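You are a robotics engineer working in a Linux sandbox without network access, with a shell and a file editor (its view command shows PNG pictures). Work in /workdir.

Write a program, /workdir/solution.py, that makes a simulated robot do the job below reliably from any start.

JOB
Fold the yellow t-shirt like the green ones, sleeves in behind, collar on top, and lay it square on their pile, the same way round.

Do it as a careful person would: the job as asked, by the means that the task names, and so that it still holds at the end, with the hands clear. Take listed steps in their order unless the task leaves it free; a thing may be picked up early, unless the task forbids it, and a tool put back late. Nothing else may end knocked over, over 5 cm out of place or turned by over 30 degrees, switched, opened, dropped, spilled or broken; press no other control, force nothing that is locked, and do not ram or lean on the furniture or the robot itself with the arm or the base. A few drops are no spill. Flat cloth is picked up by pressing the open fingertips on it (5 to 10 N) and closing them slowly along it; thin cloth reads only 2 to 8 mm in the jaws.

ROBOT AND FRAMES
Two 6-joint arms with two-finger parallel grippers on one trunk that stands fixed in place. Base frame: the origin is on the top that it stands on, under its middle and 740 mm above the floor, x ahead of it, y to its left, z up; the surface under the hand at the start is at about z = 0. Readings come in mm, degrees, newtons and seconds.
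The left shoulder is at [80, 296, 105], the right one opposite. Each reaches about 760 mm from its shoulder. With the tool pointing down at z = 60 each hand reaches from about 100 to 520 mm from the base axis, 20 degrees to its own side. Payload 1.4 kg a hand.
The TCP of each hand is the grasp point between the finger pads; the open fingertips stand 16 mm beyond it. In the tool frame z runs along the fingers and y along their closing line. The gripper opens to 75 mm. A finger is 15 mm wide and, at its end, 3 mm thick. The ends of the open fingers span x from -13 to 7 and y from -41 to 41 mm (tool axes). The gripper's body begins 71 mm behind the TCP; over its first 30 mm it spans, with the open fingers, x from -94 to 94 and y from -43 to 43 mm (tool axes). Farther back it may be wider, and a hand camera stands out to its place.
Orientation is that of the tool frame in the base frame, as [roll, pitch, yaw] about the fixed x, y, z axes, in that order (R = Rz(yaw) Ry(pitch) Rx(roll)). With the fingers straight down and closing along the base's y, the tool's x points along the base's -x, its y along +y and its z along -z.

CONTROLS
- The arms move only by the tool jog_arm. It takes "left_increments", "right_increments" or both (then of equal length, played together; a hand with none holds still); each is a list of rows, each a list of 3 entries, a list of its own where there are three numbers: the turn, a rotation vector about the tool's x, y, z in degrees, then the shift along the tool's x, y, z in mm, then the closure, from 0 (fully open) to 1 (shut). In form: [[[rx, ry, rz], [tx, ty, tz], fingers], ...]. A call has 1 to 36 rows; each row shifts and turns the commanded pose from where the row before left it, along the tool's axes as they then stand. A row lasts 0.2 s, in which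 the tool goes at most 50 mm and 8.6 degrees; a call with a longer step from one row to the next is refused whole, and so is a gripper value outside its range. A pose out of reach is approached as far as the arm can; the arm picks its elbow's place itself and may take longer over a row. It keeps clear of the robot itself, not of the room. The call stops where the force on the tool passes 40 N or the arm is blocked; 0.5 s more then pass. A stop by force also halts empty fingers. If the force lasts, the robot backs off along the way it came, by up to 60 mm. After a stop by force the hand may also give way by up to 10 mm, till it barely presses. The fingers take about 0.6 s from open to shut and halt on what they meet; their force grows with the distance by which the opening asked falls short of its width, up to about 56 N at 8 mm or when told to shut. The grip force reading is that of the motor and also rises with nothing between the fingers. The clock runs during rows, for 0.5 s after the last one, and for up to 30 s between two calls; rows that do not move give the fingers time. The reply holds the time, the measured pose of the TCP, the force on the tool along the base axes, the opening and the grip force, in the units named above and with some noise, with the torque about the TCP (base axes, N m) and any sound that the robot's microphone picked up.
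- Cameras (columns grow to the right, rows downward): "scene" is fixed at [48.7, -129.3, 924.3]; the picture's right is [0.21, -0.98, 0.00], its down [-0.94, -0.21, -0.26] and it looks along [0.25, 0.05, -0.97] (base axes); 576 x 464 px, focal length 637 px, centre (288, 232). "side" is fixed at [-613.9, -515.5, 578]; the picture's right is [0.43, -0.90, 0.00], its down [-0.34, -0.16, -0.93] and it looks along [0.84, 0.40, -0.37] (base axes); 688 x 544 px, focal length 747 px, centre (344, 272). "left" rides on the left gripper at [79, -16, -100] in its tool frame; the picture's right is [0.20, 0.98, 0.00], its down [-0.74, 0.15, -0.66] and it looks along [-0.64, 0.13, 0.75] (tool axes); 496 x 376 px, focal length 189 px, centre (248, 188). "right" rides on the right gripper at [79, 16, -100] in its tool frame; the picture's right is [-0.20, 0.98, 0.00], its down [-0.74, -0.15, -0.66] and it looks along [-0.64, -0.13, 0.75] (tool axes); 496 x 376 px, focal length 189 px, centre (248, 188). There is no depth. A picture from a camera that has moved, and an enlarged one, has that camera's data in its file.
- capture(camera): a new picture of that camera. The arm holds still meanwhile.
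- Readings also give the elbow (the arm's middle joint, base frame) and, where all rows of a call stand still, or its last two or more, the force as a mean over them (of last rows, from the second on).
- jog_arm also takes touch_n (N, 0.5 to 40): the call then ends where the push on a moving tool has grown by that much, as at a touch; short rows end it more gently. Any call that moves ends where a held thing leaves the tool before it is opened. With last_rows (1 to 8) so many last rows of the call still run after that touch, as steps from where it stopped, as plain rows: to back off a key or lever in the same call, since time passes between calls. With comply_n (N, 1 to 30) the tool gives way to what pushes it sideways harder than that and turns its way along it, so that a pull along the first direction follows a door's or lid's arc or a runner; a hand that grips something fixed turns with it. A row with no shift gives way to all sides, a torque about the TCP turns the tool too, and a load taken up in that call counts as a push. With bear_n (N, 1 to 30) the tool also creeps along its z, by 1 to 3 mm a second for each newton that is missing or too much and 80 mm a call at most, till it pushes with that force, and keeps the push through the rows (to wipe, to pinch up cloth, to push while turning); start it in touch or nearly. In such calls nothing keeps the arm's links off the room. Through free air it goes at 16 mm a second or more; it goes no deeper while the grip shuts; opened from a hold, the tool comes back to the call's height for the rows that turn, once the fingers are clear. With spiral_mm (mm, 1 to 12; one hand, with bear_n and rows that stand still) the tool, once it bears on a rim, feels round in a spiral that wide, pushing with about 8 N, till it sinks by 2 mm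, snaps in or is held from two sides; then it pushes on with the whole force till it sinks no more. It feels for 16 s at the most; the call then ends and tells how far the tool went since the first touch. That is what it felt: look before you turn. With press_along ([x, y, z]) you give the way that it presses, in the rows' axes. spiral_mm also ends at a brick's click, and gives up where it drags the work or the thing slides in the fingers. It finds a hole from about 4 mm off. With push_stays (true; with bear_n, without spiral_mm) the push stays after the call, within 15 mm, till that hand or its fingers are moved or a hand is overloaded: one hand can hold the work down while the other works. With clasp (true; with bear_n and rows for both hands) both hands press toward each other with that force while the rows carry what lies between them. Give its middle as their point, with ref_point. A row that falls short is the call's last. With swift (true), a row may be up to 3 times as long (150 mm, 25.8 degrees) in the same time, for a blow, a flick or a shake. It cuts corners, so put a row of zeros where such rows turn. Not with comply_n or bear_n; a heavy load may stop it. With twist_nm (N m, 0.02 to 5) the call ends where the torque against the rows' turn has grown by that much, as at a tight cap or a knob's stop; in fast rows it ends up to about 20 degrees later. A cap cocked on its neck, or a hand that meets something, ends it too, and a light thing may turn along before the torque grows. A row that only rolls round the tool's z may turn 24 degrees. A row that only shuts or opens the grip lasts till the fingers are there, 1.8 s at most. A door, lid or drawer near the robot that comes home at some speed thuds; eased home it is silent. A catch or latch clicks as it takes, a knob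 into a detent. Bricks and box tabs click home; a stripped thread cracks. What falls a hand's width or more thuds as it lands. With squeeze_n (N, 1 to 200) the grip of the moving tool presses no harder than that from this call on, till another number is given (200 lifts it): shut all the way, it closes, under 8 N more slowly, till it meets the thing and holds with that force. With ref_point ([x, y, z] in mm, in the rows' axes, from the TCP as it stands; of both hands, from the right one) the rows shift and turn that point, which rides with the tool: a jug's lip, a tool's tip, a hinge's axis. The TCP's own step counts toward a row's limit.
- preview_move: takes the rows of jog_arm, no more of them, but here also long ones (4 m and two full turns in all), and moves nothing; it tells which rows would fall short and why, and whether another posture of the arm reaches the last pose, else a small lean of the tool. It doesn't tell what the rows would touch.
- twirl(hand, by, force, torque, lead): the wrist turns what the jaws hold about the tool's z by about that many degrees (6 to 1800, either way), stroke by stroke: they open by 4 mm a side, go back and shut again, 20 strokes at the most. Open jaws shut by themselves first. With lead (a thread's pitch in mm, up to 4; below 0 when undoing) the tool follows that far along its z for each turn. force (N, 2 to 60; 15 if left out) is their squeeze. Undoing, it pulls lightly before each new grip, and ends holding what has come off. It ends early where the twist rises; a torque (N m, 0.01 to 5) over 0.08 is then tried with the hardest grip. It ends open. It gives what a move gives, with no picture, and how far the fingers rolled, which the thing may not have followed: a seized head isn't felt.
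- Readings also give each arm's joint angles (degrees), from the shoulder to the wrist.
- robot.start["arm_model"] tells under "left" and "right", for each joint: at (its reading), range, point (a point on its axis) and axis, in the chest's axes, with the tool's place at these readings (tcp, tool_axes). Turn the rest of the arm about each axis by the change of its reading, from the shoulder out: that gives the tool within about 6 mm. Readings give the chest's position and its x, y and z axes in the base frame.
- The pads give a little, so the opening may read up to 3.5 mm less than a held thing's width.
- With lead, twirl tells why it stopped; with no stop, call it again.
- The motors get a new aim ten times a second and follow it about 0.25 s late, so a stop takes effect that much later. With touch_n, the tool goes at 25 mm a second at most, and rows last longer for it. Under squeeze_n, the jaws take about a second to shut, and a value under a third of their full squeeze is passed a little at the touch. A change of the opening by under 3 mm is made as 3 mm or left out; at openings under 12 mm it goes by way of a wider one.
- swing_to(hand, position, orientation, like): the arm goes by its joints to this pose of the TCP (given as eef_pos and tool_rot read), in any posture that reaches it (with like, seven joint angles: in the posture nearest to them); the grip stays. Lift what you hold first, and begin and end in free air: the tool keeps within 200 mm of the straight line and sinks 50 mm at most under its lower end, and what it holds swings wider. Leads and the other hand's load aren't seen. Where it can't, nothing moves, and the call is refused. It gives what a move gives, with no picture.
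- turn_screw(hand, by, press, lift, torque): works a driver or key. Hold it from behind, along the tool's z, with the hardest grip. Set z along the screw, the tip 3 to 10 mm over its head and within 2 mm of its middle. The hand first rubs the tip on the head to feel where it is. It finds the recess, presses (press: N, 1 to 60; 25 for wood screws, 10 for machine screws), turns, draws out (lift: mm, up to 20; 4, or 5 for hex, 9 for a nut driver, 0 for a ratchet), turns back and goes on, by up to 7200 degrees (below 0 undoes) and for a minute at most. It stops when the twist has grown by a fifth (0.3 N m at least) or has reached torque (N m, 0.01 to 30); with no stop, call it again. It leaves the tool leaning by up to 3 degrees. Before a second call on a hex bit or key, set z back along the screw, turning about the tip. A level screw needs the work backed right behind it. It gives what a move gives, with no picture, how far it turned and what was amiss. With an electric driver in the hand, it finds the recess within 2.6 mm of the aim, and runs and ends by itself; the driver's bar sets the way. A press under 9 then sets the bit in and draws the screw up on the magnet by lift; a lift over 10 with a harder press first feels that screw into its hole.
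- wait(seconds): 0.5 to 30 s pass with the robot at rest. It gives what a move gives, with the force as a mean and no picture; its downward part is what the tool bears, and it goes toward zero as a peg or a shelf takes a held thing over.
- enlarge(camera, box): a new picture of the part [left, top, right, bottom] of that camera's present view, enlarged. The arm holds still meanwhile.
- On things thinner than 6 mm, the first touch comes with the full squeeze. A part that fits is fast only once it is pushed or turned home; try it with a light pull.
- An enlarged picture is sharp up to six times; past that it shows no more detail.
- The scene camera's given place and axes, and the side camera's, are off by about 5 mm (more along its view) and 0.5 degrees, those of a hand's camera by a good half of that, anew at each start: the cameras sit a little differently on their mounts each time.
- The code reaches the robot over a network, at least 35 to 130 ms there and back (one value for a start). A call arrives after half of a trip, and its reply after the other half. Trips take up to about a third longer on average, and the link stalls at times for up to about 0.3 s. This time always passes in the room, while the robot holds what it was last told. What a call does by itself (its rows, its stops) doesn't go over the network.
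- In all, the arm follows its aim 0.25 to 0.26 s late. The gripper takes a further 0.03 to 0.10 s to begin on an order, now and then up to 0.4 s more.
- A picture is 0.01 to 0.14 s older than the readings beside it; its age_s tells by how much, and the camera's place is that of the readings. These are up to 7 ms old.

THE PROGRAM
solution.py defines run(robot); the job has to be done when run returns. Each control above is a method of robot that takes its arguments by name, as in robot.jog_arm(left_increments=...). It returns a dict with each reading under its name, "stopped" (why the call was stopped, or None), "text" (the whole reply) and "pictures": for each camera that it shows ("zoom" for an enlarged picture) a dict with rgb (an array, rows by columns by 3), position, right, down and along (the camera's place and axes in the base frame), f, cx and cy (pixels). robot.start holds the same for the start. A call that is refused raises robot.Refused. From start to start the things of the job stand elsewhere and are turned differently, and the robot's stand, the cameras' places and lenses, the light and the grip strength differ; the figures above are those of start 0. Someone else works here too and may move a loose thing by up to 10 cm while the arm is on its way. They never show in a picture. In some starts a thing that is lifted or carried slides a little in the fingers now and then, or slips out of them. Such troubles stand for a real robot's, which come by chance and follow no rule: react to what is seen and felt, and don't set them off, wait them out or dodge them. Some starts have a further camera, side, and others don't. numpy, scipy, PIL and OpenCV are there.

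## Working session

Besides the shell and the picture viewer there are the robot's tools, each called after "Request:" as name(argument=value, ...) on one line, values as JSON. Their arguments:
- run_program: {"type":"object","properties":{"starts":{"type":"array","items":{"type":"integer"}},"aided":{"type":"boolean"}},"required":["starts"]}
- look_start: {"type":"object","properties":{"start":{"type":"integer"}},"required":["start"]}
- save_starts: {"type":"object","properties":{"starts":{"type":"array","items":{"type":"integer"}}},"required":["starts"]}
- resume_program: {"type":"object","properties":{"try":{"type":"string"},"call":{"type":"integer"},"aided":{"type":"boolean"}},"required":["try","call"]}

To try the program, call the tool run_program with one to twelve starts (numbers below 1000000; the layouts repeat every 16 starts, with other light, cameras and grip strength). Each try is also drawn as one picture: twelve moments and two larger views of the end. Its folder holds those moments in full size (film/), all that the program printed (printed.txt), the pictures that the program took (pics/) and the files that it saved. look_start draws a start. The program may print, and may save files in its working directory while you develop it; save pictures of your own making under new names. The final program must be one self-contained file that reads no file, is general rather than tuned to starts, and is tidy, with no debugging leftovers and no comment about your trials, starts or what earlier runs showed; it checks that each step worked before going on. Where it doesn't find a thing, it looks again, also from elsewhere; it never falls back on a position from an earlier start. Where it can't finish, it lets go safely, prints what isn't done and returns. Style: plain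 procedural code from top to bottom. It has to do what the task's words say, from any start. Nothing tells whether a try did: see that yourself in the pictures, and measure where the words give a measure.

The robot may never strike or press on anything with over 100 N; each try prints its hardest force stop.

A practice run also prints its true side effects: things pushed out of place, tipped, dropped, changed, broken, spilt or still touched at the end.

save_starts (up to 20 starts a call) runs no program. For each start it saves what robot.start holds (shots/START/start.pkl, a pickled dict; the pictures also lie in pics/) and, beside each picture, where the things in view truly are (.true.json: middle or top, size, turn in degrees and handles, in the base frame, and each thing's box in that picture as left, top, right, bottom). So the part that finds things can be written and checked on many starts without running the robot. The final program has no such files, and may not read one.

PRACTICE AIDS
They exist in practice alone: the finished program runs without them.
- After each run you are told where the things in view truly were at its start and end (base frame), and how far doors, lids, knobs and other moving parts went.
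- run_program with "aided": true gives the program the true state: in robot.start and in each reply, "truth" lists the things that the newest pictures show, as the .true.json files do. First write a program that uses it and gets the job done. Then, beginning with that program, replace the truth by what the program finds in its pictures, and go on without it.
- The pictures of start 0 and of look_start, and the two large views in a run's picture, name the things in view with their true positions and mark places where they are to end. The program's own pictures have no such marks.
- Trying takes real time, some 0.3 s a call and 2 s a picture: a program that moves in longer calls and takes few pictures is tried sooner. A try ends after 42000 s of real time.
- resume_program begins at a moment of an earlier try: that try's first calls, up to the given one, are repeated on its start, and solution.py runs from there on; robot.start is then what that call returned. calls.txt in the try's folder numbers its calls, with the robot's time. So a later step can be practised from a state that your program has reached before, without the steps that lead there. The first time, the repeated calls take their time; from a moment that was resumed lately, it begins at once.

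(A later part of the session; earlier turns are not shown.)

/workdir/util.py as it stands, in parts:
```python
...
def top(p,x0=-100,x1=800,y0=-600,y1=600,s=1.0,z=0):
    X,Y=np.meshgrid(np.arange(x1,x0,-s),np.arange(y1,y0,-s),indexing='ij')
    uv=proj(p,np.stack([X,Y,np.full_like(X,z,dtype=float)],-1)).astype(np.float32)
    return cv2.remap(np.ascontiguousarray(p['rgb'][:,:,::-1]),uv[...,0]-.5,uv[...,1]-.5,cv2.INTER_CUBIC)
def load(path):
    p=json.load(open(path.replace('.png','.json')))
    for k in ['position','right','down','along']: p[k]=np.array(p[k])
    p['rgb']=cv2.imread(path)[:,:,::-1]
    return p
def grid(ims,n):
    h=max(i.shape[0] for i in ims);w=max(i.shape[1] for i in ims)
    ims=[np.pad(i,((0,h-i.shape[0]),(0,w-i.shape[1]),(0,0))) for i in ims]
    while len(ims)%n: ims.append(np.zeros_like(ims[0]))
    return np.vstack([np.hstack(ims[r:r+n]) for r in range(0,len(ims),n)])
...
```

```bash
cd /workdir && cat exp.py mock.py t.py util.py pv.py bv.py
```

```text
def H(h,xy,z): return held_at(h,xy,z)
def take(robot,wishes,shirt=None,tries=2,deeper=None,**k):
    z=k.pop('z',0.0); taken={}
    for attempt in range(tries):
        grips=grips_for(wishes,z)
        if grips is None: raise Unfinished('no grip %s'%wishes)
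        if attempt==0: first=dict(grips)
        todo={h:(g if attempt==0 else changed(first[h],first[h][:2]+(deeper[h] if deeper else 0))) for h,g in grips.items() if not holds(h)}
        if attempt:
            move(robot,{h:[changed(aim[h],z=aim[h][2]+45,closure=opening(30))] for h in todo})
        t=pinch(robot,todo,shirt,**{**k,**({'clear':30} if attempt else {})})
        for h in todo: taken[h]=changed(todo[h],measured(h)[:2],closure=1.0)
        if t: return taken
    raise Unfinished('empty')
def side_fold(robot,shirt,body,s,half=101.0):
    hem,axis=body['hem'],body['axis']; out=s*left_of(axis); P=shirt['points']
    stations=np.arange(280.0,365.0,5.0)
    e=np.abs(edges_along(P,hem,axis,stations)[:,int(s>0)])
    k=np.nanargmax(e+0.3*stations)
    u0=abs(edges_along(P,hem,axis,[25.0])[0,int(s>0)])
    v0=edges_along(P,hem,-left_of(axis),[-s*(u0-20)])[0,0]
    sh=hem+axis*stations[k]+out*(e[k]-16)
    if s<0:
        wishes={'left':(hem+axis*(v0+18)+out*(u0-16),heading(out),15,None),'right':(sh,heading(out),15,None)}
        sweep={'left':-out,'right':-out}
    else:
        wishes={'left':(hem+axis*(v0+13)+out*(u0-13),heading(out-axis)+90,15,None),'right':(sh,heading(out),15,None)}
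        sweep={'right':-out}
    g=take(robot,wishes,shirt,sweep=sweep,deeper={'left':(axis-out)*8,'right':-out*10})
    routes={}
    for h in g:
        u=(wishes[h][0]-hem)@out; end=wishes[h][0]+offset[h]+out*2*(half-u)
        routes[h]=arc(h,g[h],end,12.0,0.4)
        for i,p in enumerate(routes[h]):
            R=Rot.from_rotvec(np.array([*left_of(-out),0])*30*i/6,degrees=True).as_matrix()
            routes[h][i]=pose_of(h,p[:3],R@axes_of(h,p)[0],1.0)
    move(robot,routes,speed=130)
    let_go(robot,g,away={h:-out*18 for h in g},gap=20)
def half_fold(robot,shirt,body,length=228):
    hem,axis=body['hem'],body['axis']; c=left_of(axis); P=shirt['points']
    e=edges_along(P,hem,axis,[25.0])[0]; wishes={}; line=body['length']-length
    mid=np.nanmean(edges_along(P,hem,axis,np.arange(300,380,10)))
    for hand,u in (('left',e[0]+14),('right',e[1]-14)):
        v0=edges_along(P,hem,-c,[-u])[0,0]+14
        wishes[hand]=(hem+axis*v0+c*u,heading(axis),90,hem+axis*(2*line-v0)+c*(u-e.mean()+mid))
    g=take(robot,wishes,shirt,deeper={'left':(axis+c)*8,'right':(axis-c)*8})
    move(robot,leaned_apart({h:arc(h,g[h],wishes[h][3]+offset[h],26.0,0.36) for h in g}),speed=170); show('half')
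    let_go(robot,g,away={h:axis*15 for h in g},gap=20)
def box(shirt,axis):
    P=shirt['points']; c0=P.mean(0); best=None
    for a in np.arange(-20,21,1.0):
        d=toward(heading(axis)+a); q=np.stack([(P-c0)@d,(P-c0)@left_of(d)],1); lo,hi=np.percentile(q,[1,99],axis=0)
        if best is None or np.prod(hi-lo)<best[0]: best=(np.prod(hi-lo),d,c0+d*(lo+hi)[0]/2+left_of(d)*(lo+hi)[1]/2,(hi-lo)/0.98)
    log('box',best[2].round(),round(heading(best[1])),best[3].round(),round(shirt['area']/np.prod(best[3]),2))
    return best[2],best[1],best[3]
def job(robot,v):
    move(robot,{'left':[ready('left'),parked('left')],'right':[changed(aim['right'],(250,-250),130)]},speed=300)
    pinch(robot,{'right':G('right',(168,-183),130,45,z=19)},gap=45,press=False)
    move(robot,{'right':[H('right',(185,-170),120),H('right',(290,-40,),420),H('right',(300,60),510),H('right',(320,190),490),H('right',(250,-275),25)]},speed=260)
    T=truth(robot); look(robot,(300,0),290)
    d=unit(T[3,:2]-aim['right'][:2])
    take(robot,{'left':(T[3,:2]-d*22,heading(d),90,None)},deeper={'left':-d*10})
    tc=210; w=205; far,near,top=440,90,340
    move(robot,{'left':[H('left',tn(tc-w,300),300),H('left',tn(tc-w,far-30),top+40),H('left',tn(tc-w,far),top+20),H('left',tn(tc-w,far),top+20)],'right':[H('right',tn(tc+w,250),300),H('right',tn(tc+w,far-30),top+40),H('right',tn(tc+w,far),top+20)]},speed=240,rest=2)
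    move(robot,{h:[H(h,tn(tc-s*w,far-25),top),H(h,tn(tc-s*w+10,near+15),20)] for h,s in SIDE.items()},speed=260)
    let_go(robot,SIDE)
    T=truth(robot); look(robot)
    a,b=sorted(T[:2,:2],key=lambda p:p@TT); e=unit(b-a); f=left_of(e)
    if np.linalg.norm(a-b)<250: raise Unfinished('not open')
    ins=17
    take(robot,{'left':(a+e*ins-f*ins,heading(f),90,None),'right':(b-e*ins-f*ins,heading(f),90,None)},deeper={'left':(e-f)*8,'right':(-e-f)*8})
    w=141
    move(robot,{h:[H(h,aim[h][:2]-N*20,80),H(h,tn(tc-s*w,250),400),H(h,tn(tc-s*w,80),480)] for h,s in SIDE.items()},speed=260,rest=2)
    move(robot,{h:[H(h,tn(tc-s*w,30),450),H(h,tn(tc-s*w,438),12)] for h,s in SIDE.items()},speed=260)
    let_go(robot,SIDE,away={'left':N*8,'right':N*8})
    shirt=look(robot); body=body_frame(shirt,-N); r=robot.capture(camera='scene'); T=truth(robot)
    off=T[:2,:2].mean(0)-body['hem']; log('scene off',off.round(),body['width'].round(),body['length'].round())
    for h in SIDE: offset[h]=np.clip(off,-15,15)
    for s in (-1,1):
        side_fold(robot,shirt,body,s)
        shirt=look(robot)
    log(np.round(edges_along(shirt['points'],body['hem'],body['axis'],np.arange(20,400,50))).T.tolist())
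    half_fold(robot,shirt,body_frame(shirt,-N))
    shirt=look(robot,tn(tc,160),200); c,d,(L,W)=box(shirt,N); truth(robot)
    g=[t for t in robot.start['truth'] if 'green' in t['name'] and t['centre'][2]>20][0]
    pc=np.array(g['centre'][:2]); pd=toward(g['yaw']+90); pl=left_of(pd)
    if v%3!=1:
        xy=c+d*(L/2-(14 if v%3==0 else 18))
        end=pc-pd*(L/2-14)
        ch=[p for _,p in grip_choices('right',xy,heading(d)+(0 if v%3==0 else 90),15) if v%3 or p[5]>0]
        grip=changed(ch[0],closure=1.0)
        if not pinch(robot,{'right':grip},shirt): raise Unfinished('fold grip')
        turn=wrap(heading(pd)-heading(d))
        C=lambda p,z,k:changed(q:=carried('right',grip,p,z,1,turn*k),spin=np.clip(q[5],-110,110))
        move(robot,{'right':[C(xy,20,0),C(xy-d*50,140,0),C(xy-d*90,L+50,0)]},speed=160,rest=2)
        for cam in ('scene','left'): robot.capture(camera=cam)
        if 'side' in robot.start['pictures']: robot.enlarge(camera='side',box=[150,50,600,400])
        move(robot,{'right':[C(pc+pd*(L/2+25),L+75,1)]},speed=160,rest=3)
        move(robot,{'right':[C(pc+pd*(L/2),L+45,1),C(end,42+22,1)]},speed=160); show('placed',['right'])
        let_go(robot,['right'],away={'right':-pd*12},gap=24)
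    else:
        l=left_of(d)
        wishes={h:(c+d*(L/2-14)+l*s*(W/2-15),heading(d),90,tn(tc-s*75,400)) for h,s in SIDE.items()}
        g=take(robot,wishes,shirt,deeper={h:-d*10 for h in SIDE})
        w=W/2-15
        R=lambda pts:leaned_apart({h:[carried(h,g[h],tn(tc-s*w,n),z,1) for n,z in pts] for h,s in SIDE.items()})
        n0=c@N+L/2-14
        move(robot,R([(n0,20),(n0-50,140),(n0-60,L+30),(400,L+40)]),speed=160,rest=3)
        move(robot,R([(385,L),(400-L-10,22)]),speed=160)
        let_go(robot,SIDE,away={h:-N*12 for h in SIDE})
        shirt=look(robot,tn(tc,290),200); c,d,(L,W)=box(shirt,N); truth(robot)
        d0=unit(-d*L-left_of(d)*W); d1=unit(-pd*L-pl*W); reach=np.hypot(L,W)/2-22
        xy=c+d0*reach; end=pc+d1*reach
        grip=changed(G('right',xy,heading(d0)+90,30),closure=1.0)
        if not pinch(robot,{'right':grip},shirt): raise Unfinished('corner grip')
        from scipy.interpolate import CubicHermiteSpline as CH
        a,b=xy-d0*190,end-d1*190; k=np.linalg.norm(b-a); sp=CH([0,1],[a,b],[d0*k,d1*k]); route=[]
        for s_ in np.linspace(0,1,15)[1:]:
            t=unit(sp(s_,1)); p=sp(s_)+t*190; q=carried('right',grip,p,min(25+300*s_,85,64+150*(1-s_)),1,wrap(heading(t)-heading(d0)))
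            route.append(changed(q,spin=np.clip(q[5],-110,110)))
        move(robot,{'right':route},speed=120); show('placed',['right'])
        let_go(robot,['right'],away={'right':d1*12},gap=24)
    truth(robot); look(robot,pc,200)
    view=within_reach('right',[*(pc-unit(pc-foot('right')[:2])*60),200,0,0,0,0])[0]
    move(robot,{'right':[changed(aim['right'],z=200),view]},speed=300); robot.capture(camera='right')
def run(robot):
    last.update(robot.start)
    for h in SIDE: aim[h]=measured(h)
    try: job(robot,variant(robot))
    except Unfinished as e: log('UNFINISHED',str(e)[:150])
from util import load
import glob, pickle, sys, os, numpy as np
from scipy.spatial.transform import Rotation as Rot
PILE=[[449,-400,-61],[397,-492,-24],[500,-366,-57],[450,-426,-71],[472,-367,-62],[474,-321,-73],[525,-378,-11],[406,-432,-29],[475,-325,-52],[524,-372,-68],[470,-387,-26],[469,-441,-32]]
class Mock:
    class Refused(Exception): pass
    def __init__(s,i,truths=(),pics=()):
        s.pics=[load(p) if isinstance(p,str) else p for p in pics]
        s.start=pickle.load(open(f'/workdir/shots/{i}/start.pkl','rb')); s.start['truth']=[dict(name='green',centre=PILE[i][:2]+[31],yaw=PILE[i][2])]; s.r=dict(s.start); s.truths=list(truths)
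        s.P={h:[np.array(s.r[h+'_eef_pos']),Rot.from_euler('xyz',s.r[h+'_tool_rot'],degrees=True)] for h in ('left','right')}
    def jog_arm(s,swift=False,**k):
        n=0
        for h in s.P:
            for t,sh,c in k.get(h+'_increments',[]):
                assert np.linalg.norm(t)<=(25.8 if swift else 8.6) and np.linalg.norm(sh)<=(150 if swift else 50),(t,sh)
                s.P[h][0]=s.P[h][0]+s.P[h][1].apply(sh); s.P[h][1]=s.P[h][1]*Rot.from_rotvec(t,degrees=True)
                s.r[h+'_finger_gap']=max(2,75*(1-c))
            n=max(n,len(k.get(h+'_increments',[])))
            s.r[h+'_eef_pos']=list(s.P[h][0]); s.r[h+'_tool_rot']=list(s.P[h][1].as_euler('xyz',degrees=True))
        assert 0<n<=36
        s.r['time']=round(s.r['time']+0.2*n+0.6,1); return dict(s.r)
    def wait(s,seconds): return dict(s.r)
    def swing_to(s,hand,position,orientation):
        s.P[hand]=[np.array(position),Rot.from_euler('xyz',orientation,degrees=True)]; s.r[hand+'_eef_pos']=list(position); s.r[hand+'_tool_rot']=list(orientation); return dict(s.r)
    def capture(s,camera):
        r=dict(s.r)
        if camera in s.P: r['pictures']={camera:hand_pic(s,camera)}
        if s.truths and camera=='scene':
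            T=s.truths.pop(0); r['truth']=[dict(name='yellow',own_corners=T[:4],neck=T[4],lies_open=0,top_z=0)]
        return r
    def enlarge(s,camera,box):
        r=dict(s.r)
        if camera=='side': return r
        r['pictures']={'zoom':(s.pics.pop(0) if len(s.pics)>1 else s.pics[0]) if s.pics else s.start['pictures'][camera]}; return r
def test(i,truths,pics=(),path='/workdir/solution.py'):
    os.makedirs('/tmp/m',exist_ok=True); os.chdir('/tmp/m'); open('log.txt','w').close()
    g={}; exec(open(path).read(),g); m=Mock(i,truths,pics); g['run'](m); print('T',m.r['time']); return open('log.txt').read()

def hand_pic(s,h):
    p=dict(s.start['pictures'][h]); R0=Rot.from_euler('xyz',s.start[h+'_tool_rot'],degrees=True); R=s.P[h][1]*R0.inv()
    p['position']=s.P[h][0]+R.apply(np.array(p['position'])-s.start[h+'_eef_pos'])
    for k in ('right','down','along'): p[k]=R.apply(p[k])
    p['rgb']=np.full_like(p['rgb'],120); return p
def Z(run,k=-1): return sorted(glob.glob(f'/workdir/runs/{run}/pics/*zoom.png'))[k]

import cv2
N=np.array([.7,.714]);TT=np.array([.714,-.7])
def syn(poly):
    from util import proj
    p=dict(position=np.array([300.,0,900]),right=np.array([0,-1.,0]),down=np.array([-1.,0,0]),along=np.array([0,0,-1.]),f=500,cx=350,cy=350)
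    im=np.full((700,700,3),(215,180,130),np.uint8); cv2.fillPoly(im,[proj(p,[[*(t*TT+n*N),0] for t,n in poly]).astype(np.int32)],(200,170,70)); p['rgb']=im; return p
def rect(t0,t1,n0,n1): return syn([(t0,n0),(t1,n0),(t1,n1),(t0,n1)])
from mock import *
tn=lambda t,n:[*(t*TT+n*N),0]
T1=[[0,0,0]]*3+[[320,190,0],[0,0,0]]; T2=[tn(50,400),tn(370,400)]+[[0,0,0]]*3; T3=[tn(50,457),tn(370,457)]+[[0,0,0]]*3
flat=syn([(52,457),(368,457),(368,190),(400,180),(385,100),(270,42),(150,42),(35,100),(20,180),(52,190)])
for i in [0,1,2,6,7,11]: print(i,test(i,[T1,T2]+[T3]*9,[flat,flat,flat,flat,rect(120,300,42,457),rect(120,300,42,262),rect(120,300,160,380)]))
import numpy as np, cv2, pickle, json
def proj(p,P):
    d=np.asarray(P,float)-p['position']
    z=d@np.asarray(p['along'])
    return np.stack([p['cx']+p['f']*(d@np.asarray(p['right']))/z,p['cy']+p['f']*(d@np.asarray(p['down']))/z],-1)
def top(p,x0=-100,x1=800,y0=-600,y1=600,s=1.0,z=0):
    X,Y=np.meshgrid(np.arange(x1,x0,-s),np.arange(y1,y0,-s),indexing='ij')
    uv=proj(p,np.stack([X,Y,np.full_like(X,z,dtype=float)],-1)).astype(np.float32)
    return cv2.remap(np.ascontiguousarray(p['rgb'][:,:,::-1]),uv[...,0]-.5,uv[...,1]-.5,cv2.INTER_CUBIC)
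def load(path):
    p=json.load(open(path.replace('.png','.json')))
    for k in ['position','right','down','along']: p[k]=np.array(p[k])
    p['rgb']=cv2.imread(path)[:,:,::-1]
    return p
def grid(ims,n):
    h=max(i.shape[0] for i in ims);w=max(i.shape[1] for i in ims)
    ims=[np.pad(i,((0,h-i.shape[0]),(0,w-i.shape[1]),(0,0))) for i in ims]
    while len(ims)%n: ims.append(np.zeros_like(ims[0]))
    return np.vstack([np.hstack(ims[r:r+n]) for r in range(0,len(ims),n)])
def ray(p,u,v,z=0):
    d=p['along']+p['right']*(u-p['cx'])/p['f']+p['down']*(v-p['cy'])/p['f']
    return (p['position']+d*(z-p['position'][2])/d[2])
import sys,glob
from util import *
# pv.py run [filter] [cols] [scale]
run=sorted(glob.glob('runs/*'))[-1] if sys.argv[1]=='-' else glob.glob(f'runs/{sys.argv[1]}*')[0]
flt=sys.argv[2].split(',') if len(sys.argv)>2 else ['']
n=int(sys.argv[3]) if len(sys.argv)>3 else 3
s=float(sys.argv[4]) if len(sys.argv)>4 else 1
fs=[f for f in sorted(glob.glob(run+'/pics/*.png')) if '/000_' not in f and any(k in f.split('/')[-1] for k in flt)]
ims=[]
for f in fs:
    im=cv2.imread(f); k=s*464/im.shape[0]
    im=cv2.resize(im,None,fx=k,fy=k,interpolation=cv2.INTER_AREA)
    cv2.putText(im,f.split('/')[-1][:-4],(3,14),0,0.5,(0,0,255),1); ims.append(im)
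cv2.imwrite('v/a.png',grid(ims,n)); print(run,len(fs))
import sys,glob,re
from util import *
# bv.py batch cam index(es) cols scale [top] [starts]
b=sys.argv[1]
if b=='-': b=sorted(glob.glob('runs/*'))[-1].split('/')[1][:3]
runs=sorted(glob.glob(f'runs/{b}_*'),key=lambda r:int(re.search(r'start(\d+)',r).group(1)))
cam=sys.argv[2]; idx=[int(i) for i in sys.argv[3].split(',')]; n=int(sys.argv[4]); s=float(sys.argv[5])
if len(sys.argv)>7: runs=[r for r in runs if re.search(r'start(\d+)',r).group(1) in sys.argv[7].split(',')]
ims=[]
for r in runs:
    fs=[f for f in sorted(glob.glob(r+f'/pics/*_{cam}.png')) if '/000_' not in f]
    for i in idx:
        try: f=fs[i]
        except IndexError: ims.append(np.zeros((10,10,3),np.uint8)); continue
        if len(sys.argv)>6 and sys.argv[6]=='top': im=top(load(f),20,720,-380,380,1/s)
        else:
            im=cv2.imread(f); k=s*464/im.shape[0]; im=cv2.resize(im,None,fx=k,fy=k,interpolation=cv2.INTER_AREA)
        cv2.putText(im,r.split('start')[1]+' '+f.split('/')[-1][:3],(3,14),0,0.5,(0,0,255),1); ims.append(im)
cv2.imwrite('v/a.png',grid(ims,n))
```

```bash
cd /workdir && ls runs | tail -14 && ls runs/016_start7 runs/016_start7/pics && cat runs/016_start7/log.txt && python bv.py 016 zoom 0,1,2 6 0.36 top && nproc
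```

```text
014_start9
015_start9
016_start0
016_start1
016_start10
016_start11
016_start2
016_start3
016_start4
016_start5
016_start6
016_start7
016_start8
016_start9
runs/016_start7:
calls.txt
film
film.png
log.txt
pics
printed.txt
solution.py

runs/016_start7/pics:
000_left.json
000_left.png
000_right.json
000_right.png
000_scene.json
000_scene.png
000_side.json
000_side.png
008_scene.json
008_scene.png
009_scene.json
009_scene.png
010_zoom.json
010_zoom.png
021_scene.json
021_scene.png
022_zoom.json
022_zoom.png
036_zoom.json
036_zoom.png
037_scene.json
037_scene.png
038_scene.json
038_scene.png
041_left.json
041_left.png
042_right.json
042_right.png
049_zoom.json
049_zoom.png
053_left.json
053_left.png
054_right.json
054_right.png
060_zoom.json
060_zoom.png
064_left.json
064_left.png
065_right.json
065_right.png
071_zoom.json
071_zoom.png
072_scene.json
072_scene.png
075_left.json
075_left.png
076_right.json
076_right.png
084_zoom.json
084_zoom.png
085_scene.json
085_scene.png
088_right.json
088_right.png
094_scene.json
094_scene.png
095_zoom.json
095_zoom.png
097_right.json
097_right.png
pinch 8.3 r [ 173. -177.   22.] e[-2.  2.  5.] fz 3.1 gap 2.2/52.2
   truth [[[333,68,1],[258,-3,1],[245,-275,22],[335,182,9]],[198,-34,5],0.43,55]
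pinch 22.2 l [334. 159.   2.] e[ 2. -3. 16.] fz 9.9 gap 2.2/57.0
   truth [[[362,246,2],[553,29,10],[368,-221,6],[97,87,17]],[219,-41,2],0.74,42]
pinch 56.9 l [364. 218.   2.] e[ 2. -4. 17.] fz 10.8 gap 6.8/6.0 r [548.  45.  11.] e[13. 12. 31.] fz 6.1 gap 2.2/57.0
STOP stopped in row 13 (right hand): the force on the tool passed its limit at 56 N (the readings are from after the stop); the commanded pose is now the measured one [] [([357.0, 258.0, 18.0], [4.5, 0.1, -3.0]), ([534.0, 66.0, 13.0], [7.9, 7.1, 4.2])]
   truth [[[350,302,9],[553,68,4],[345,-148,4],[89,116,1]],[149,-100,3],0.91,30]
scene off [7. 8.] 316.0 417.0
pinch 79.6 l [351. 280.   1.] e[ 1. -0. 15.] fz 9.1 gap 3.4/6.9 r [ 79. 112.   9.] e[-10.   6.  23.] fz 12.5 gap 2.8/51.3
pinch 100.1 l [548.  66.   7.] e[ 9. -9. 27.] fz 8.6 gap 2.8/10.3 r [ 318. -186.    1.] e[ 9. -2. 15.] fz 12.0 gap 2.8/8.0
[[-92.0, -91.0, -88.0, -87.0, -84.0, -82.0, -90.0, -97.0], [81.0, 91.0, 94.0, 96.0, 97.0, 99.0, 101.0, 102.0]]
pinch 116.8 l [403. 238.   3.] e[ 3. -3. 17.] fz 10.4 gap 3.2/56.7 r [505. 152.  17.] e[12. 12. 37.] fz 4.3 gap 1.8/56.7
half 120.9 l [130. -49.  25.] e[ 1. -4. -1.] fz -2.9 gap 3.2/57.0 r [ 241. -127.   34.] e[-5.  2.  8.] fz 3.3 gap 1.8/56.7
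box [232. -50.] 47 [213. 195.] 0.94
   truth [[[130,-98,2],[198,-166,10],[284,-93,15],[263,-42,14]],[179,-102,2],0.27,47]
pinch 140.1 l [242.  80.   4.] e[-2.  1. 13.] fz 9.7 gap 1.6/39.4 r [361. -25.   5.] e[-4. 10. 20.] fz 9.5 gap 7.0/8.1
box [325.  33.] 34 [201. 262.] 0.9
   truth [[[318,170,2],[445,-36,7],[386,-37,8],[348,86,10]],[429,66,2],0.33,49]
pinch 160.9 r [ 324. -100.    2.] e[ 2.  1. 18.] fz 10.7 gap 2.8/56.5
placed 166.2 r [ 463. -557.   68.] e[-0.  6.  4.] fz -4.7 gap 2.8/57.3
   truth [[[305,-309,2],[455,-347,49],[450,-418,57],[385,-351,47]],[478,-339,42],0.33,100]
2
```

View /workdir/start0/pics/000_scene.png

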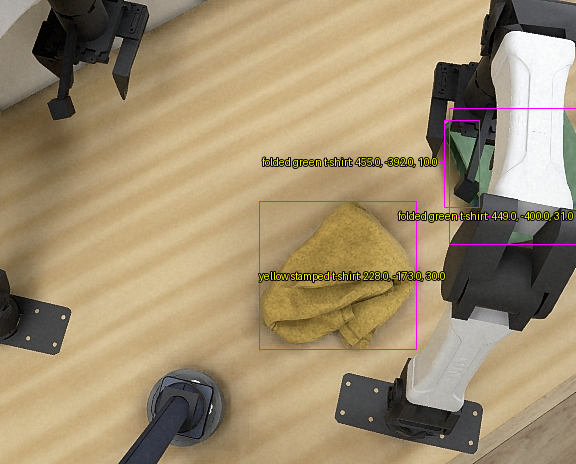

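View /workdir/v/a.png

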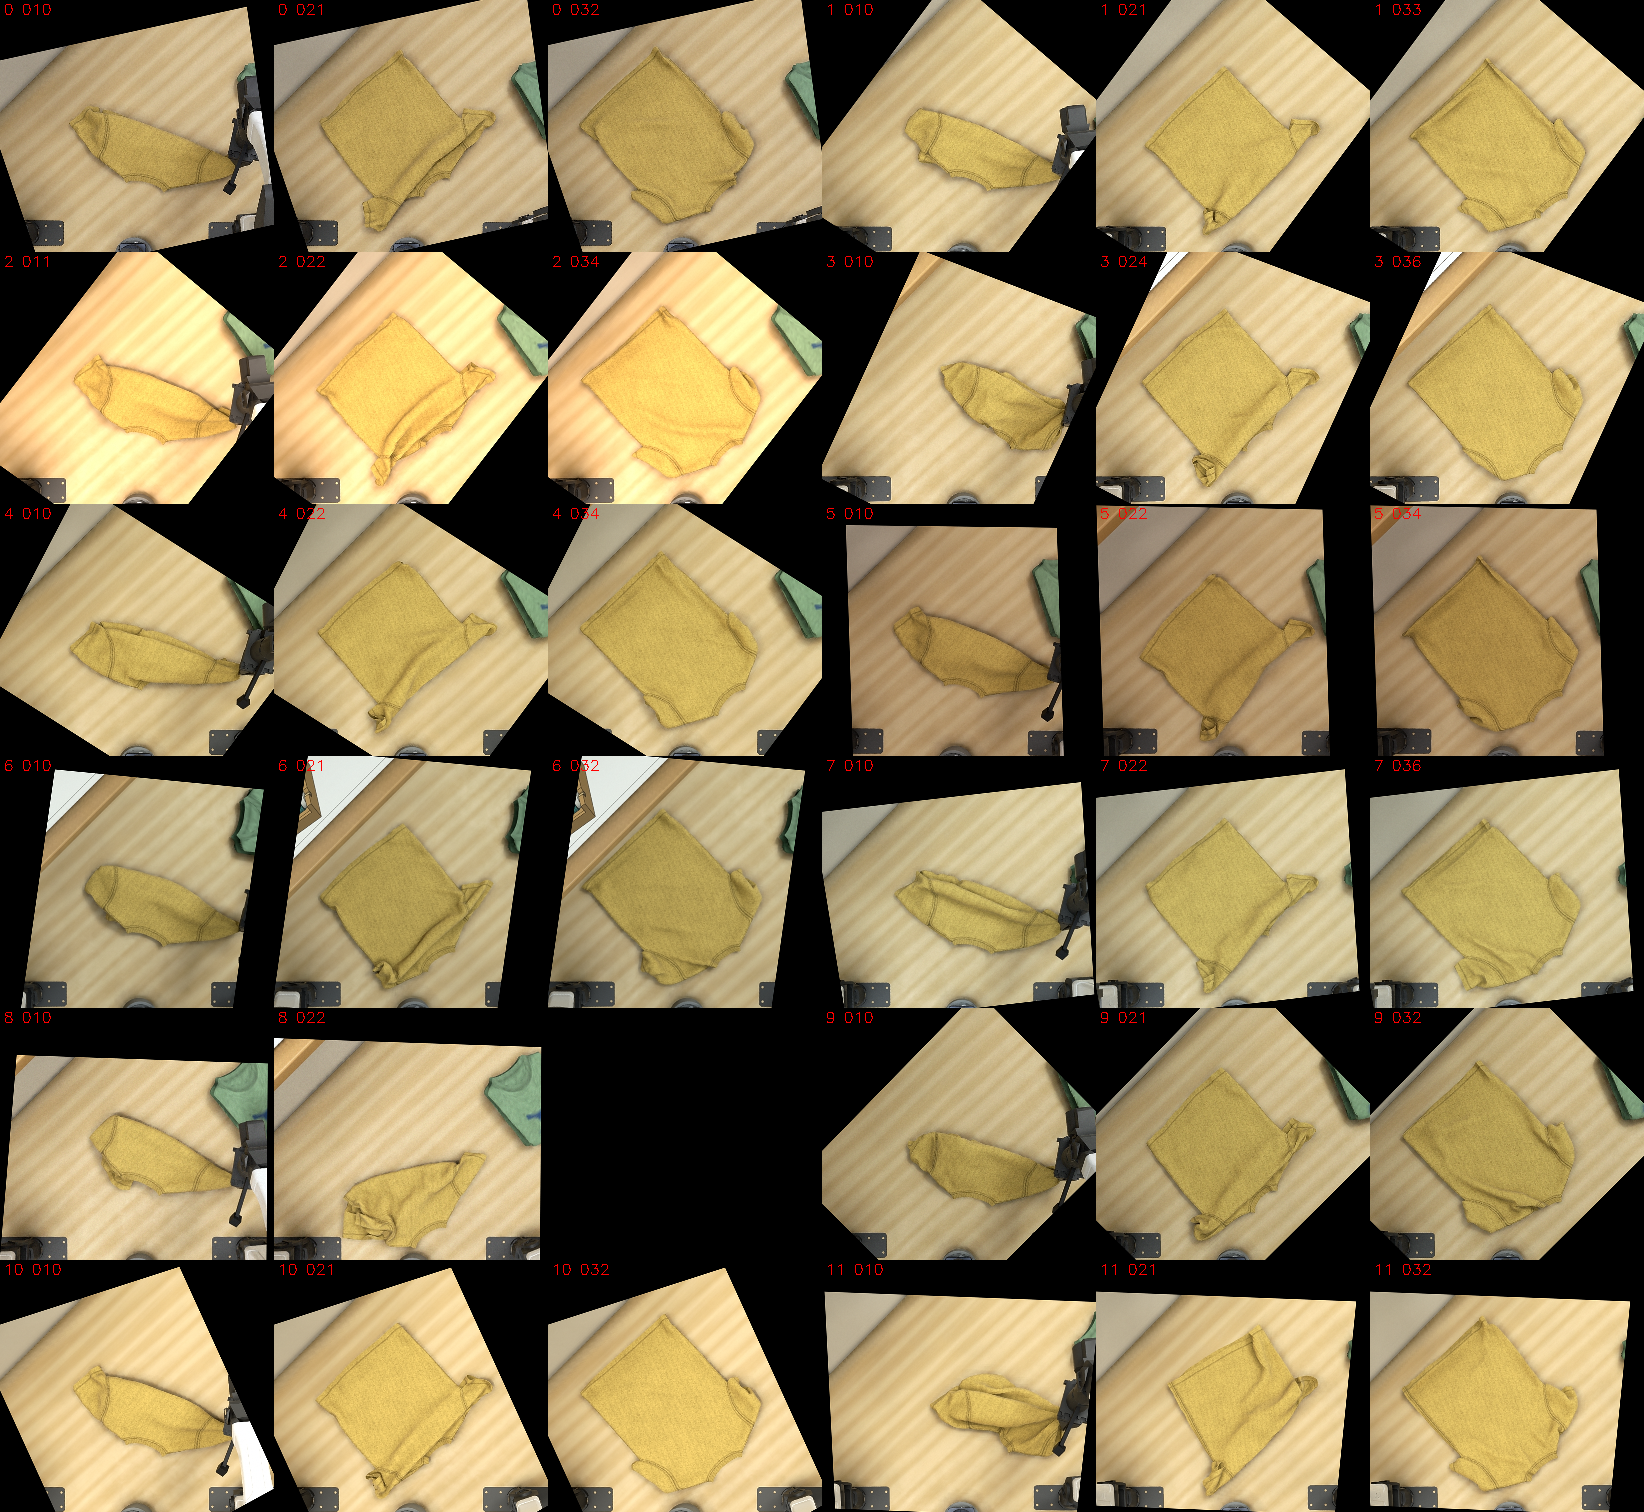

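```bash
cd /workdir && python bv.py 016 zoom 3,4,5 6 0.36 top
```

```text
(no output)
```

View /workdir/v/a.png

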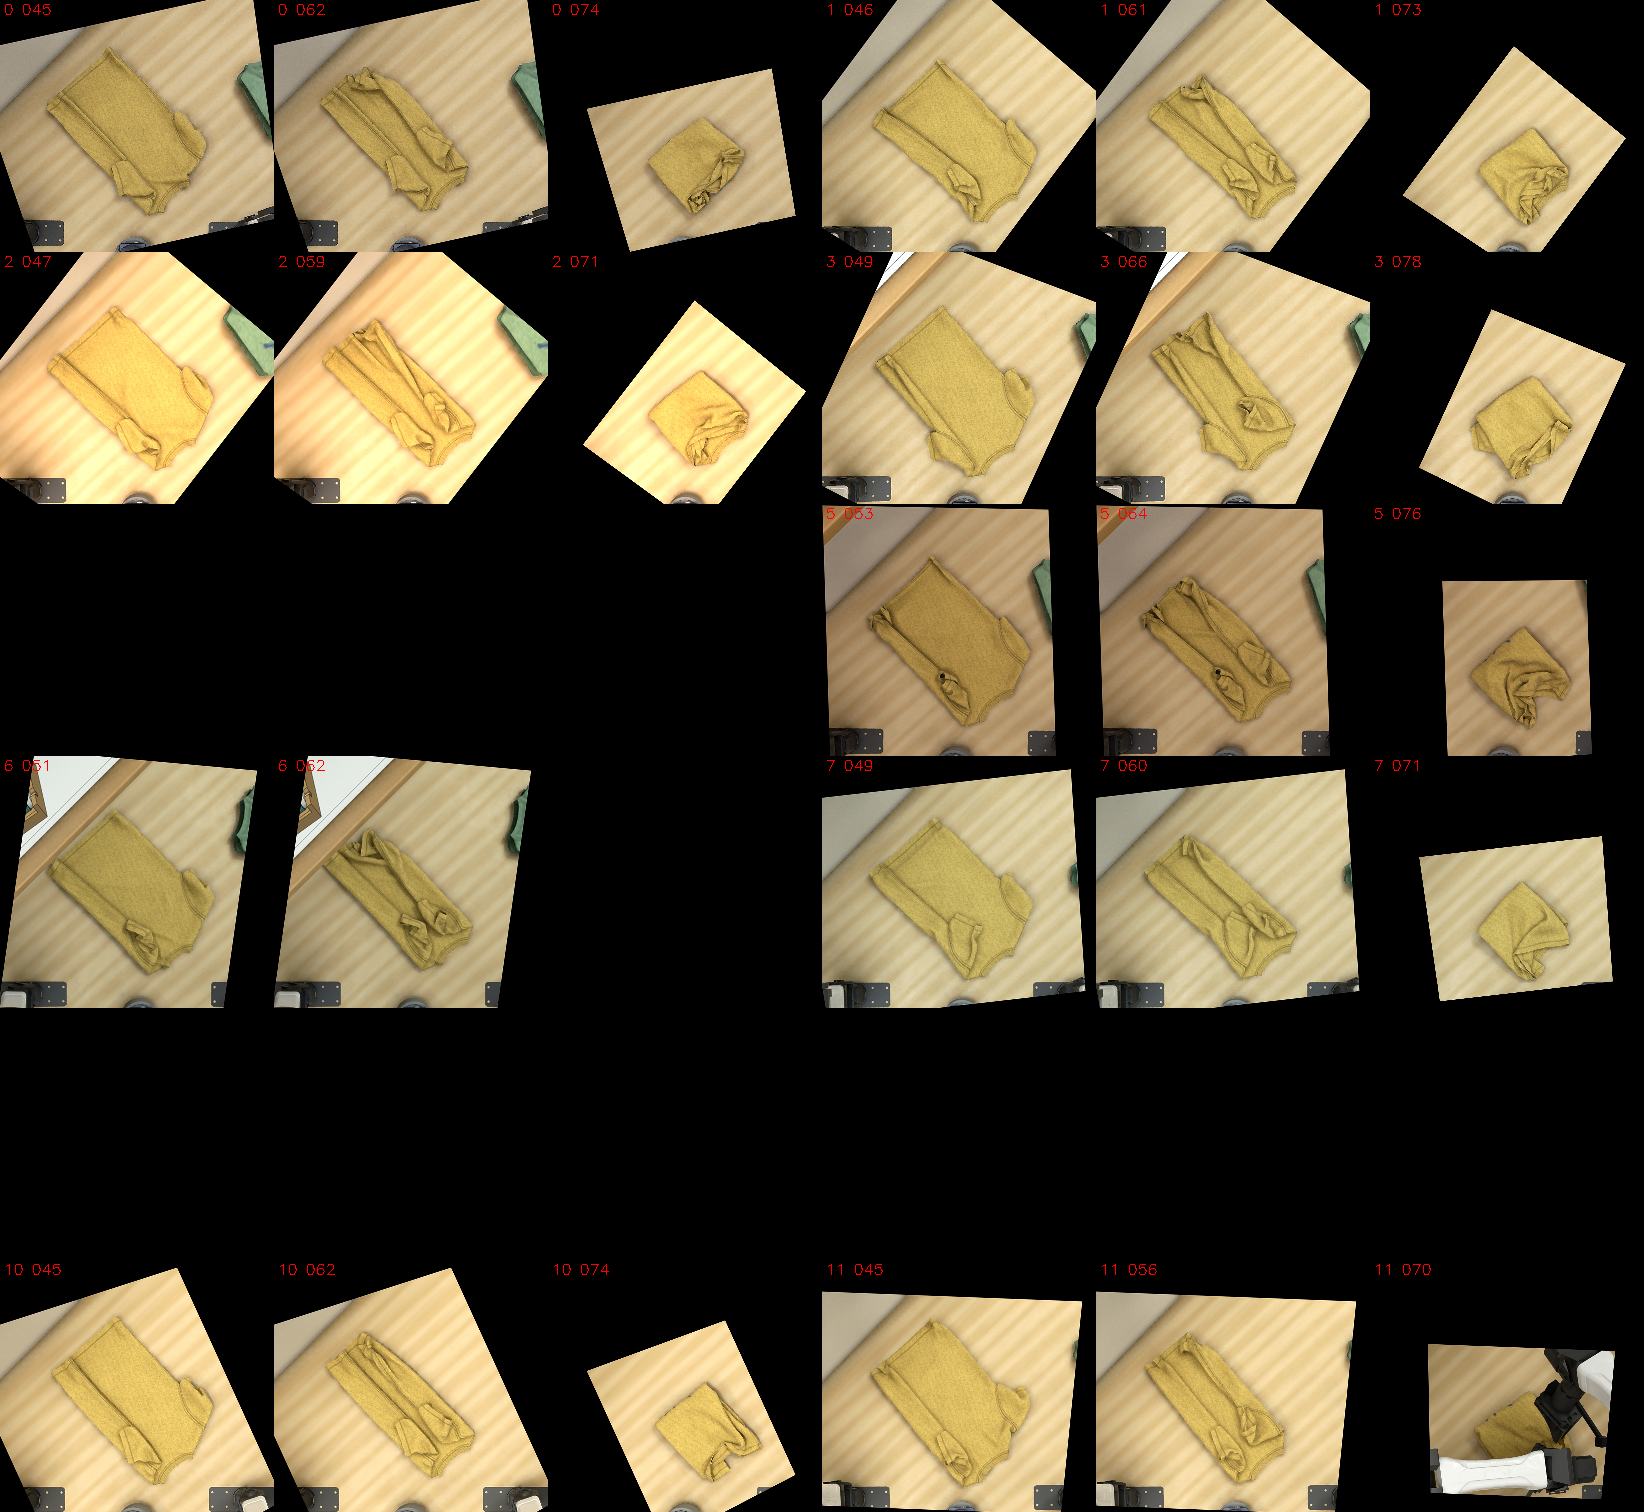

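```bash
cd /workdir && python - <<'E'
from util import *
import glob
ims=[]
for s in (1,7,10):
    z=sorted(glob.glob(f'runs/016_start{s}/pics/*zoom.png')); r=sorted(glob.glob(f'runs/016_start{s}/pics/*right.png'))
    for f in z[-3:]+r[-1:]:
        im=cv2.imread(f); k=360/im.shape[0]; ims.append(cv2.resize(im,None,fx=k,fy=k,interpolation=cv2.INTER_AREA))
cv2.imwrite('v/a.png',grid(ims,4))
E
ls runs/015_start9/pics runs/014_start9/pics | head -60
```

```text
runs/014_start9/pics:
070_scene.json
070_scene.png
071_scene.json
071_scene.png
072_zoom.json
072_zoom.png
078_left.json
078_left.png
079_right.json
079_right.png
091_zoom.json
091_zoom.png
092_scene.json
092_scene.png

runs/015_start9/pics:
067_scene.json
067_scene.png
068_scene.json
068_scene.png
069_zoom.json
069_zoom.png
072_left.json
072_left.png
073_right.json
073_right.png
080_zoom.json
080_zoom.png
081_scene.json
081_scene.png
```

View /workdir/v/a.png

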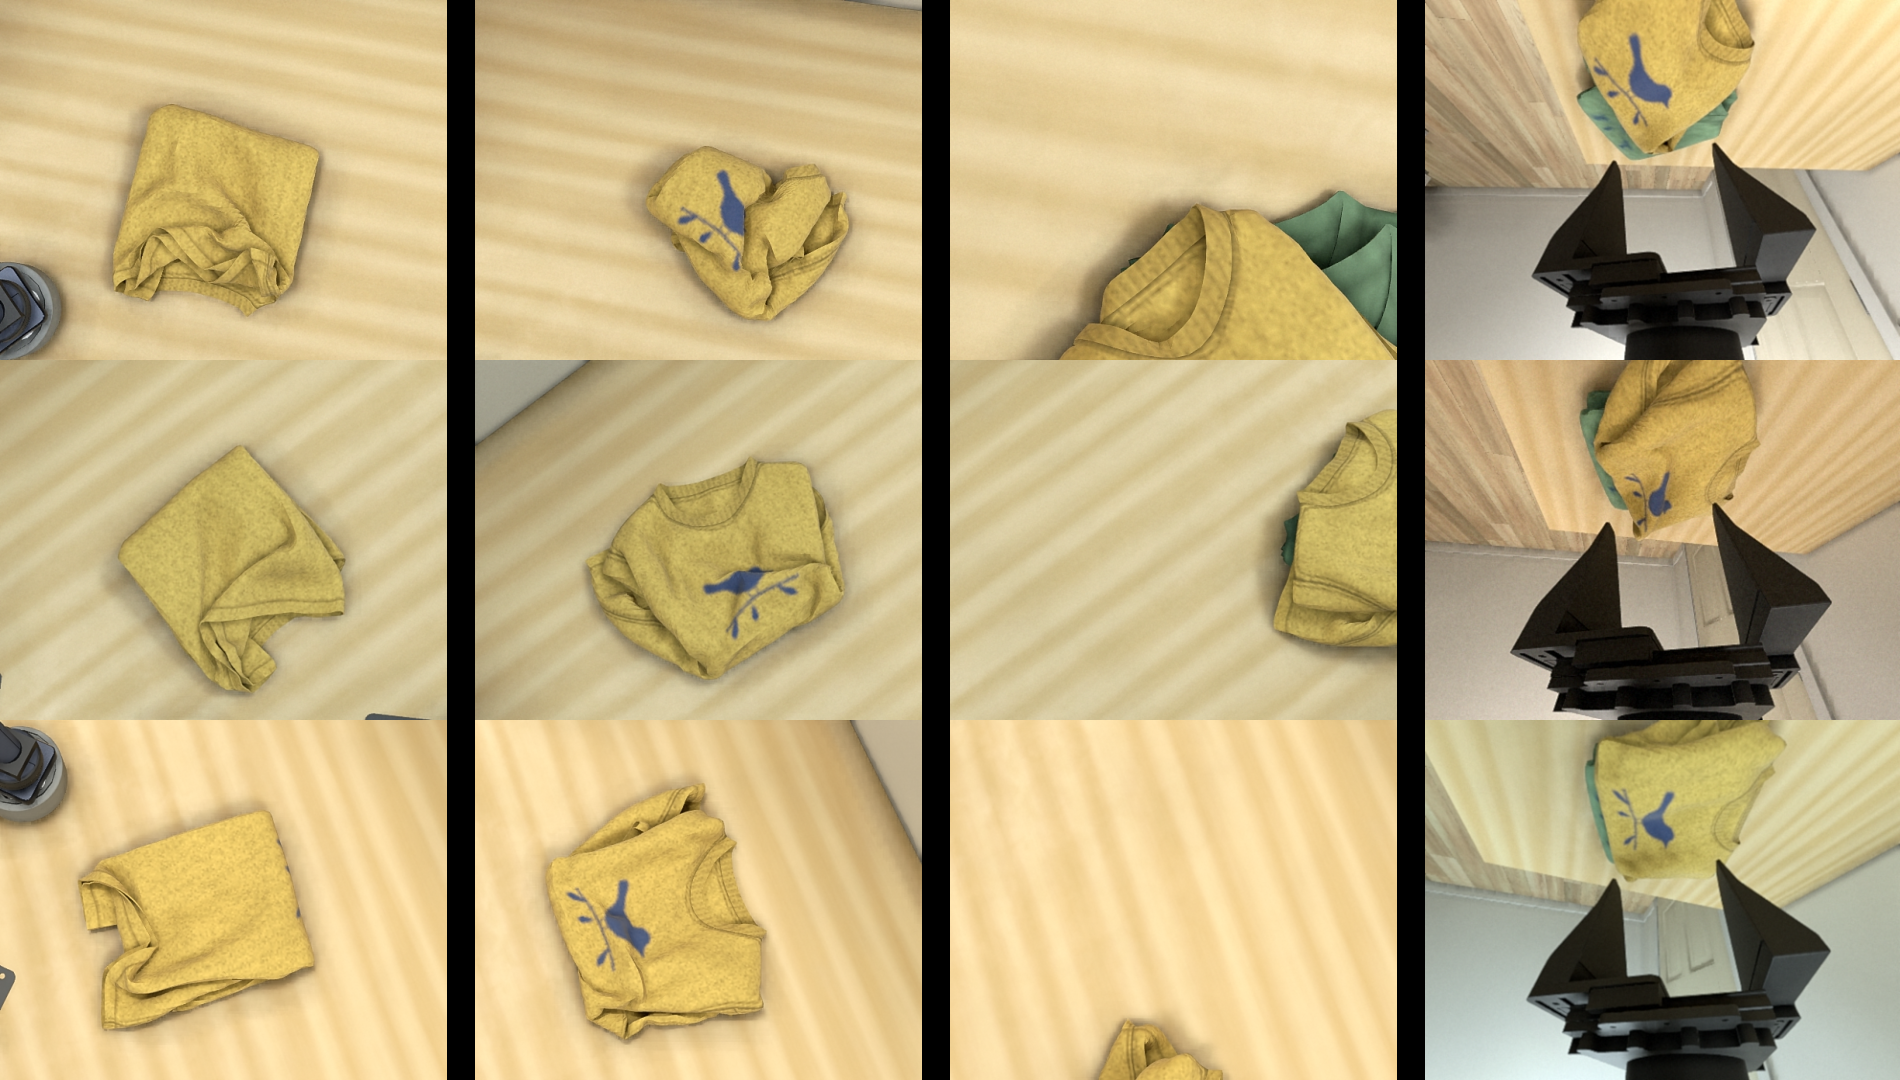

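```bash
cd /workdir && python - <<'E'
from util import *
import pickle
ims=[]
for i in range(16):
    p=pickle.load(open(f'shots/{i}/start.pkl','rb'))['pictures']['scene']
    for k in ('position','right','down','along'): p[k]=np.array(p[k])
    im=top(p,-70,150,-440,440,1.0,8); cv2.putText(im,str(i),(3,14),0,0.5,(0,0,255),1); ims.append(im)
cv2.imwrite('v/a.png',grid(ims,2))
E
cat shots/0/pics/000_scene.true.json | head -c 1500
```

```text
{"time_s": 0.0, "things": [{"name": "yellow stamped t-shirt", "centre": [228.0, -173.0, 30.0], "corners": [[133.0, -224.0, 2.0], [241.0, -271.0, 35.0], [327.0, -157.0, 50.0], [161.0, -63.0, 19.0]], "top_z": 78.0, "own_corners": [[195.0, -189.0, 2.0], [161.0, -141.0, 2.0], [174.0, -181.0, 23.0], [252.0, -148.0, 2.0]], "lies_open": 0.21, "neck": [207.0, -104.0, 2.0], "box": [259, 201, 416, 349]}, {"name": "folded green t-shirt", "centre": [449.0, -400.0, 31.0], "size": [189.0, 229.0, 21.0], "yaw": -61.0, "tilt": 0, "foot_top_z": [21.0, 42.0], "box": [449, 108, 576, 244]}, {"name": "folded green t-shirt", "centre": [455.0, -392.0, 10.0], "size": [189.0, 229.0, 21.0], "yaw": -63.0, "tilt": 0, "foot_top_z": [-2.0, 22.0], "box": [444, 120, 479, 207]}]}
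```

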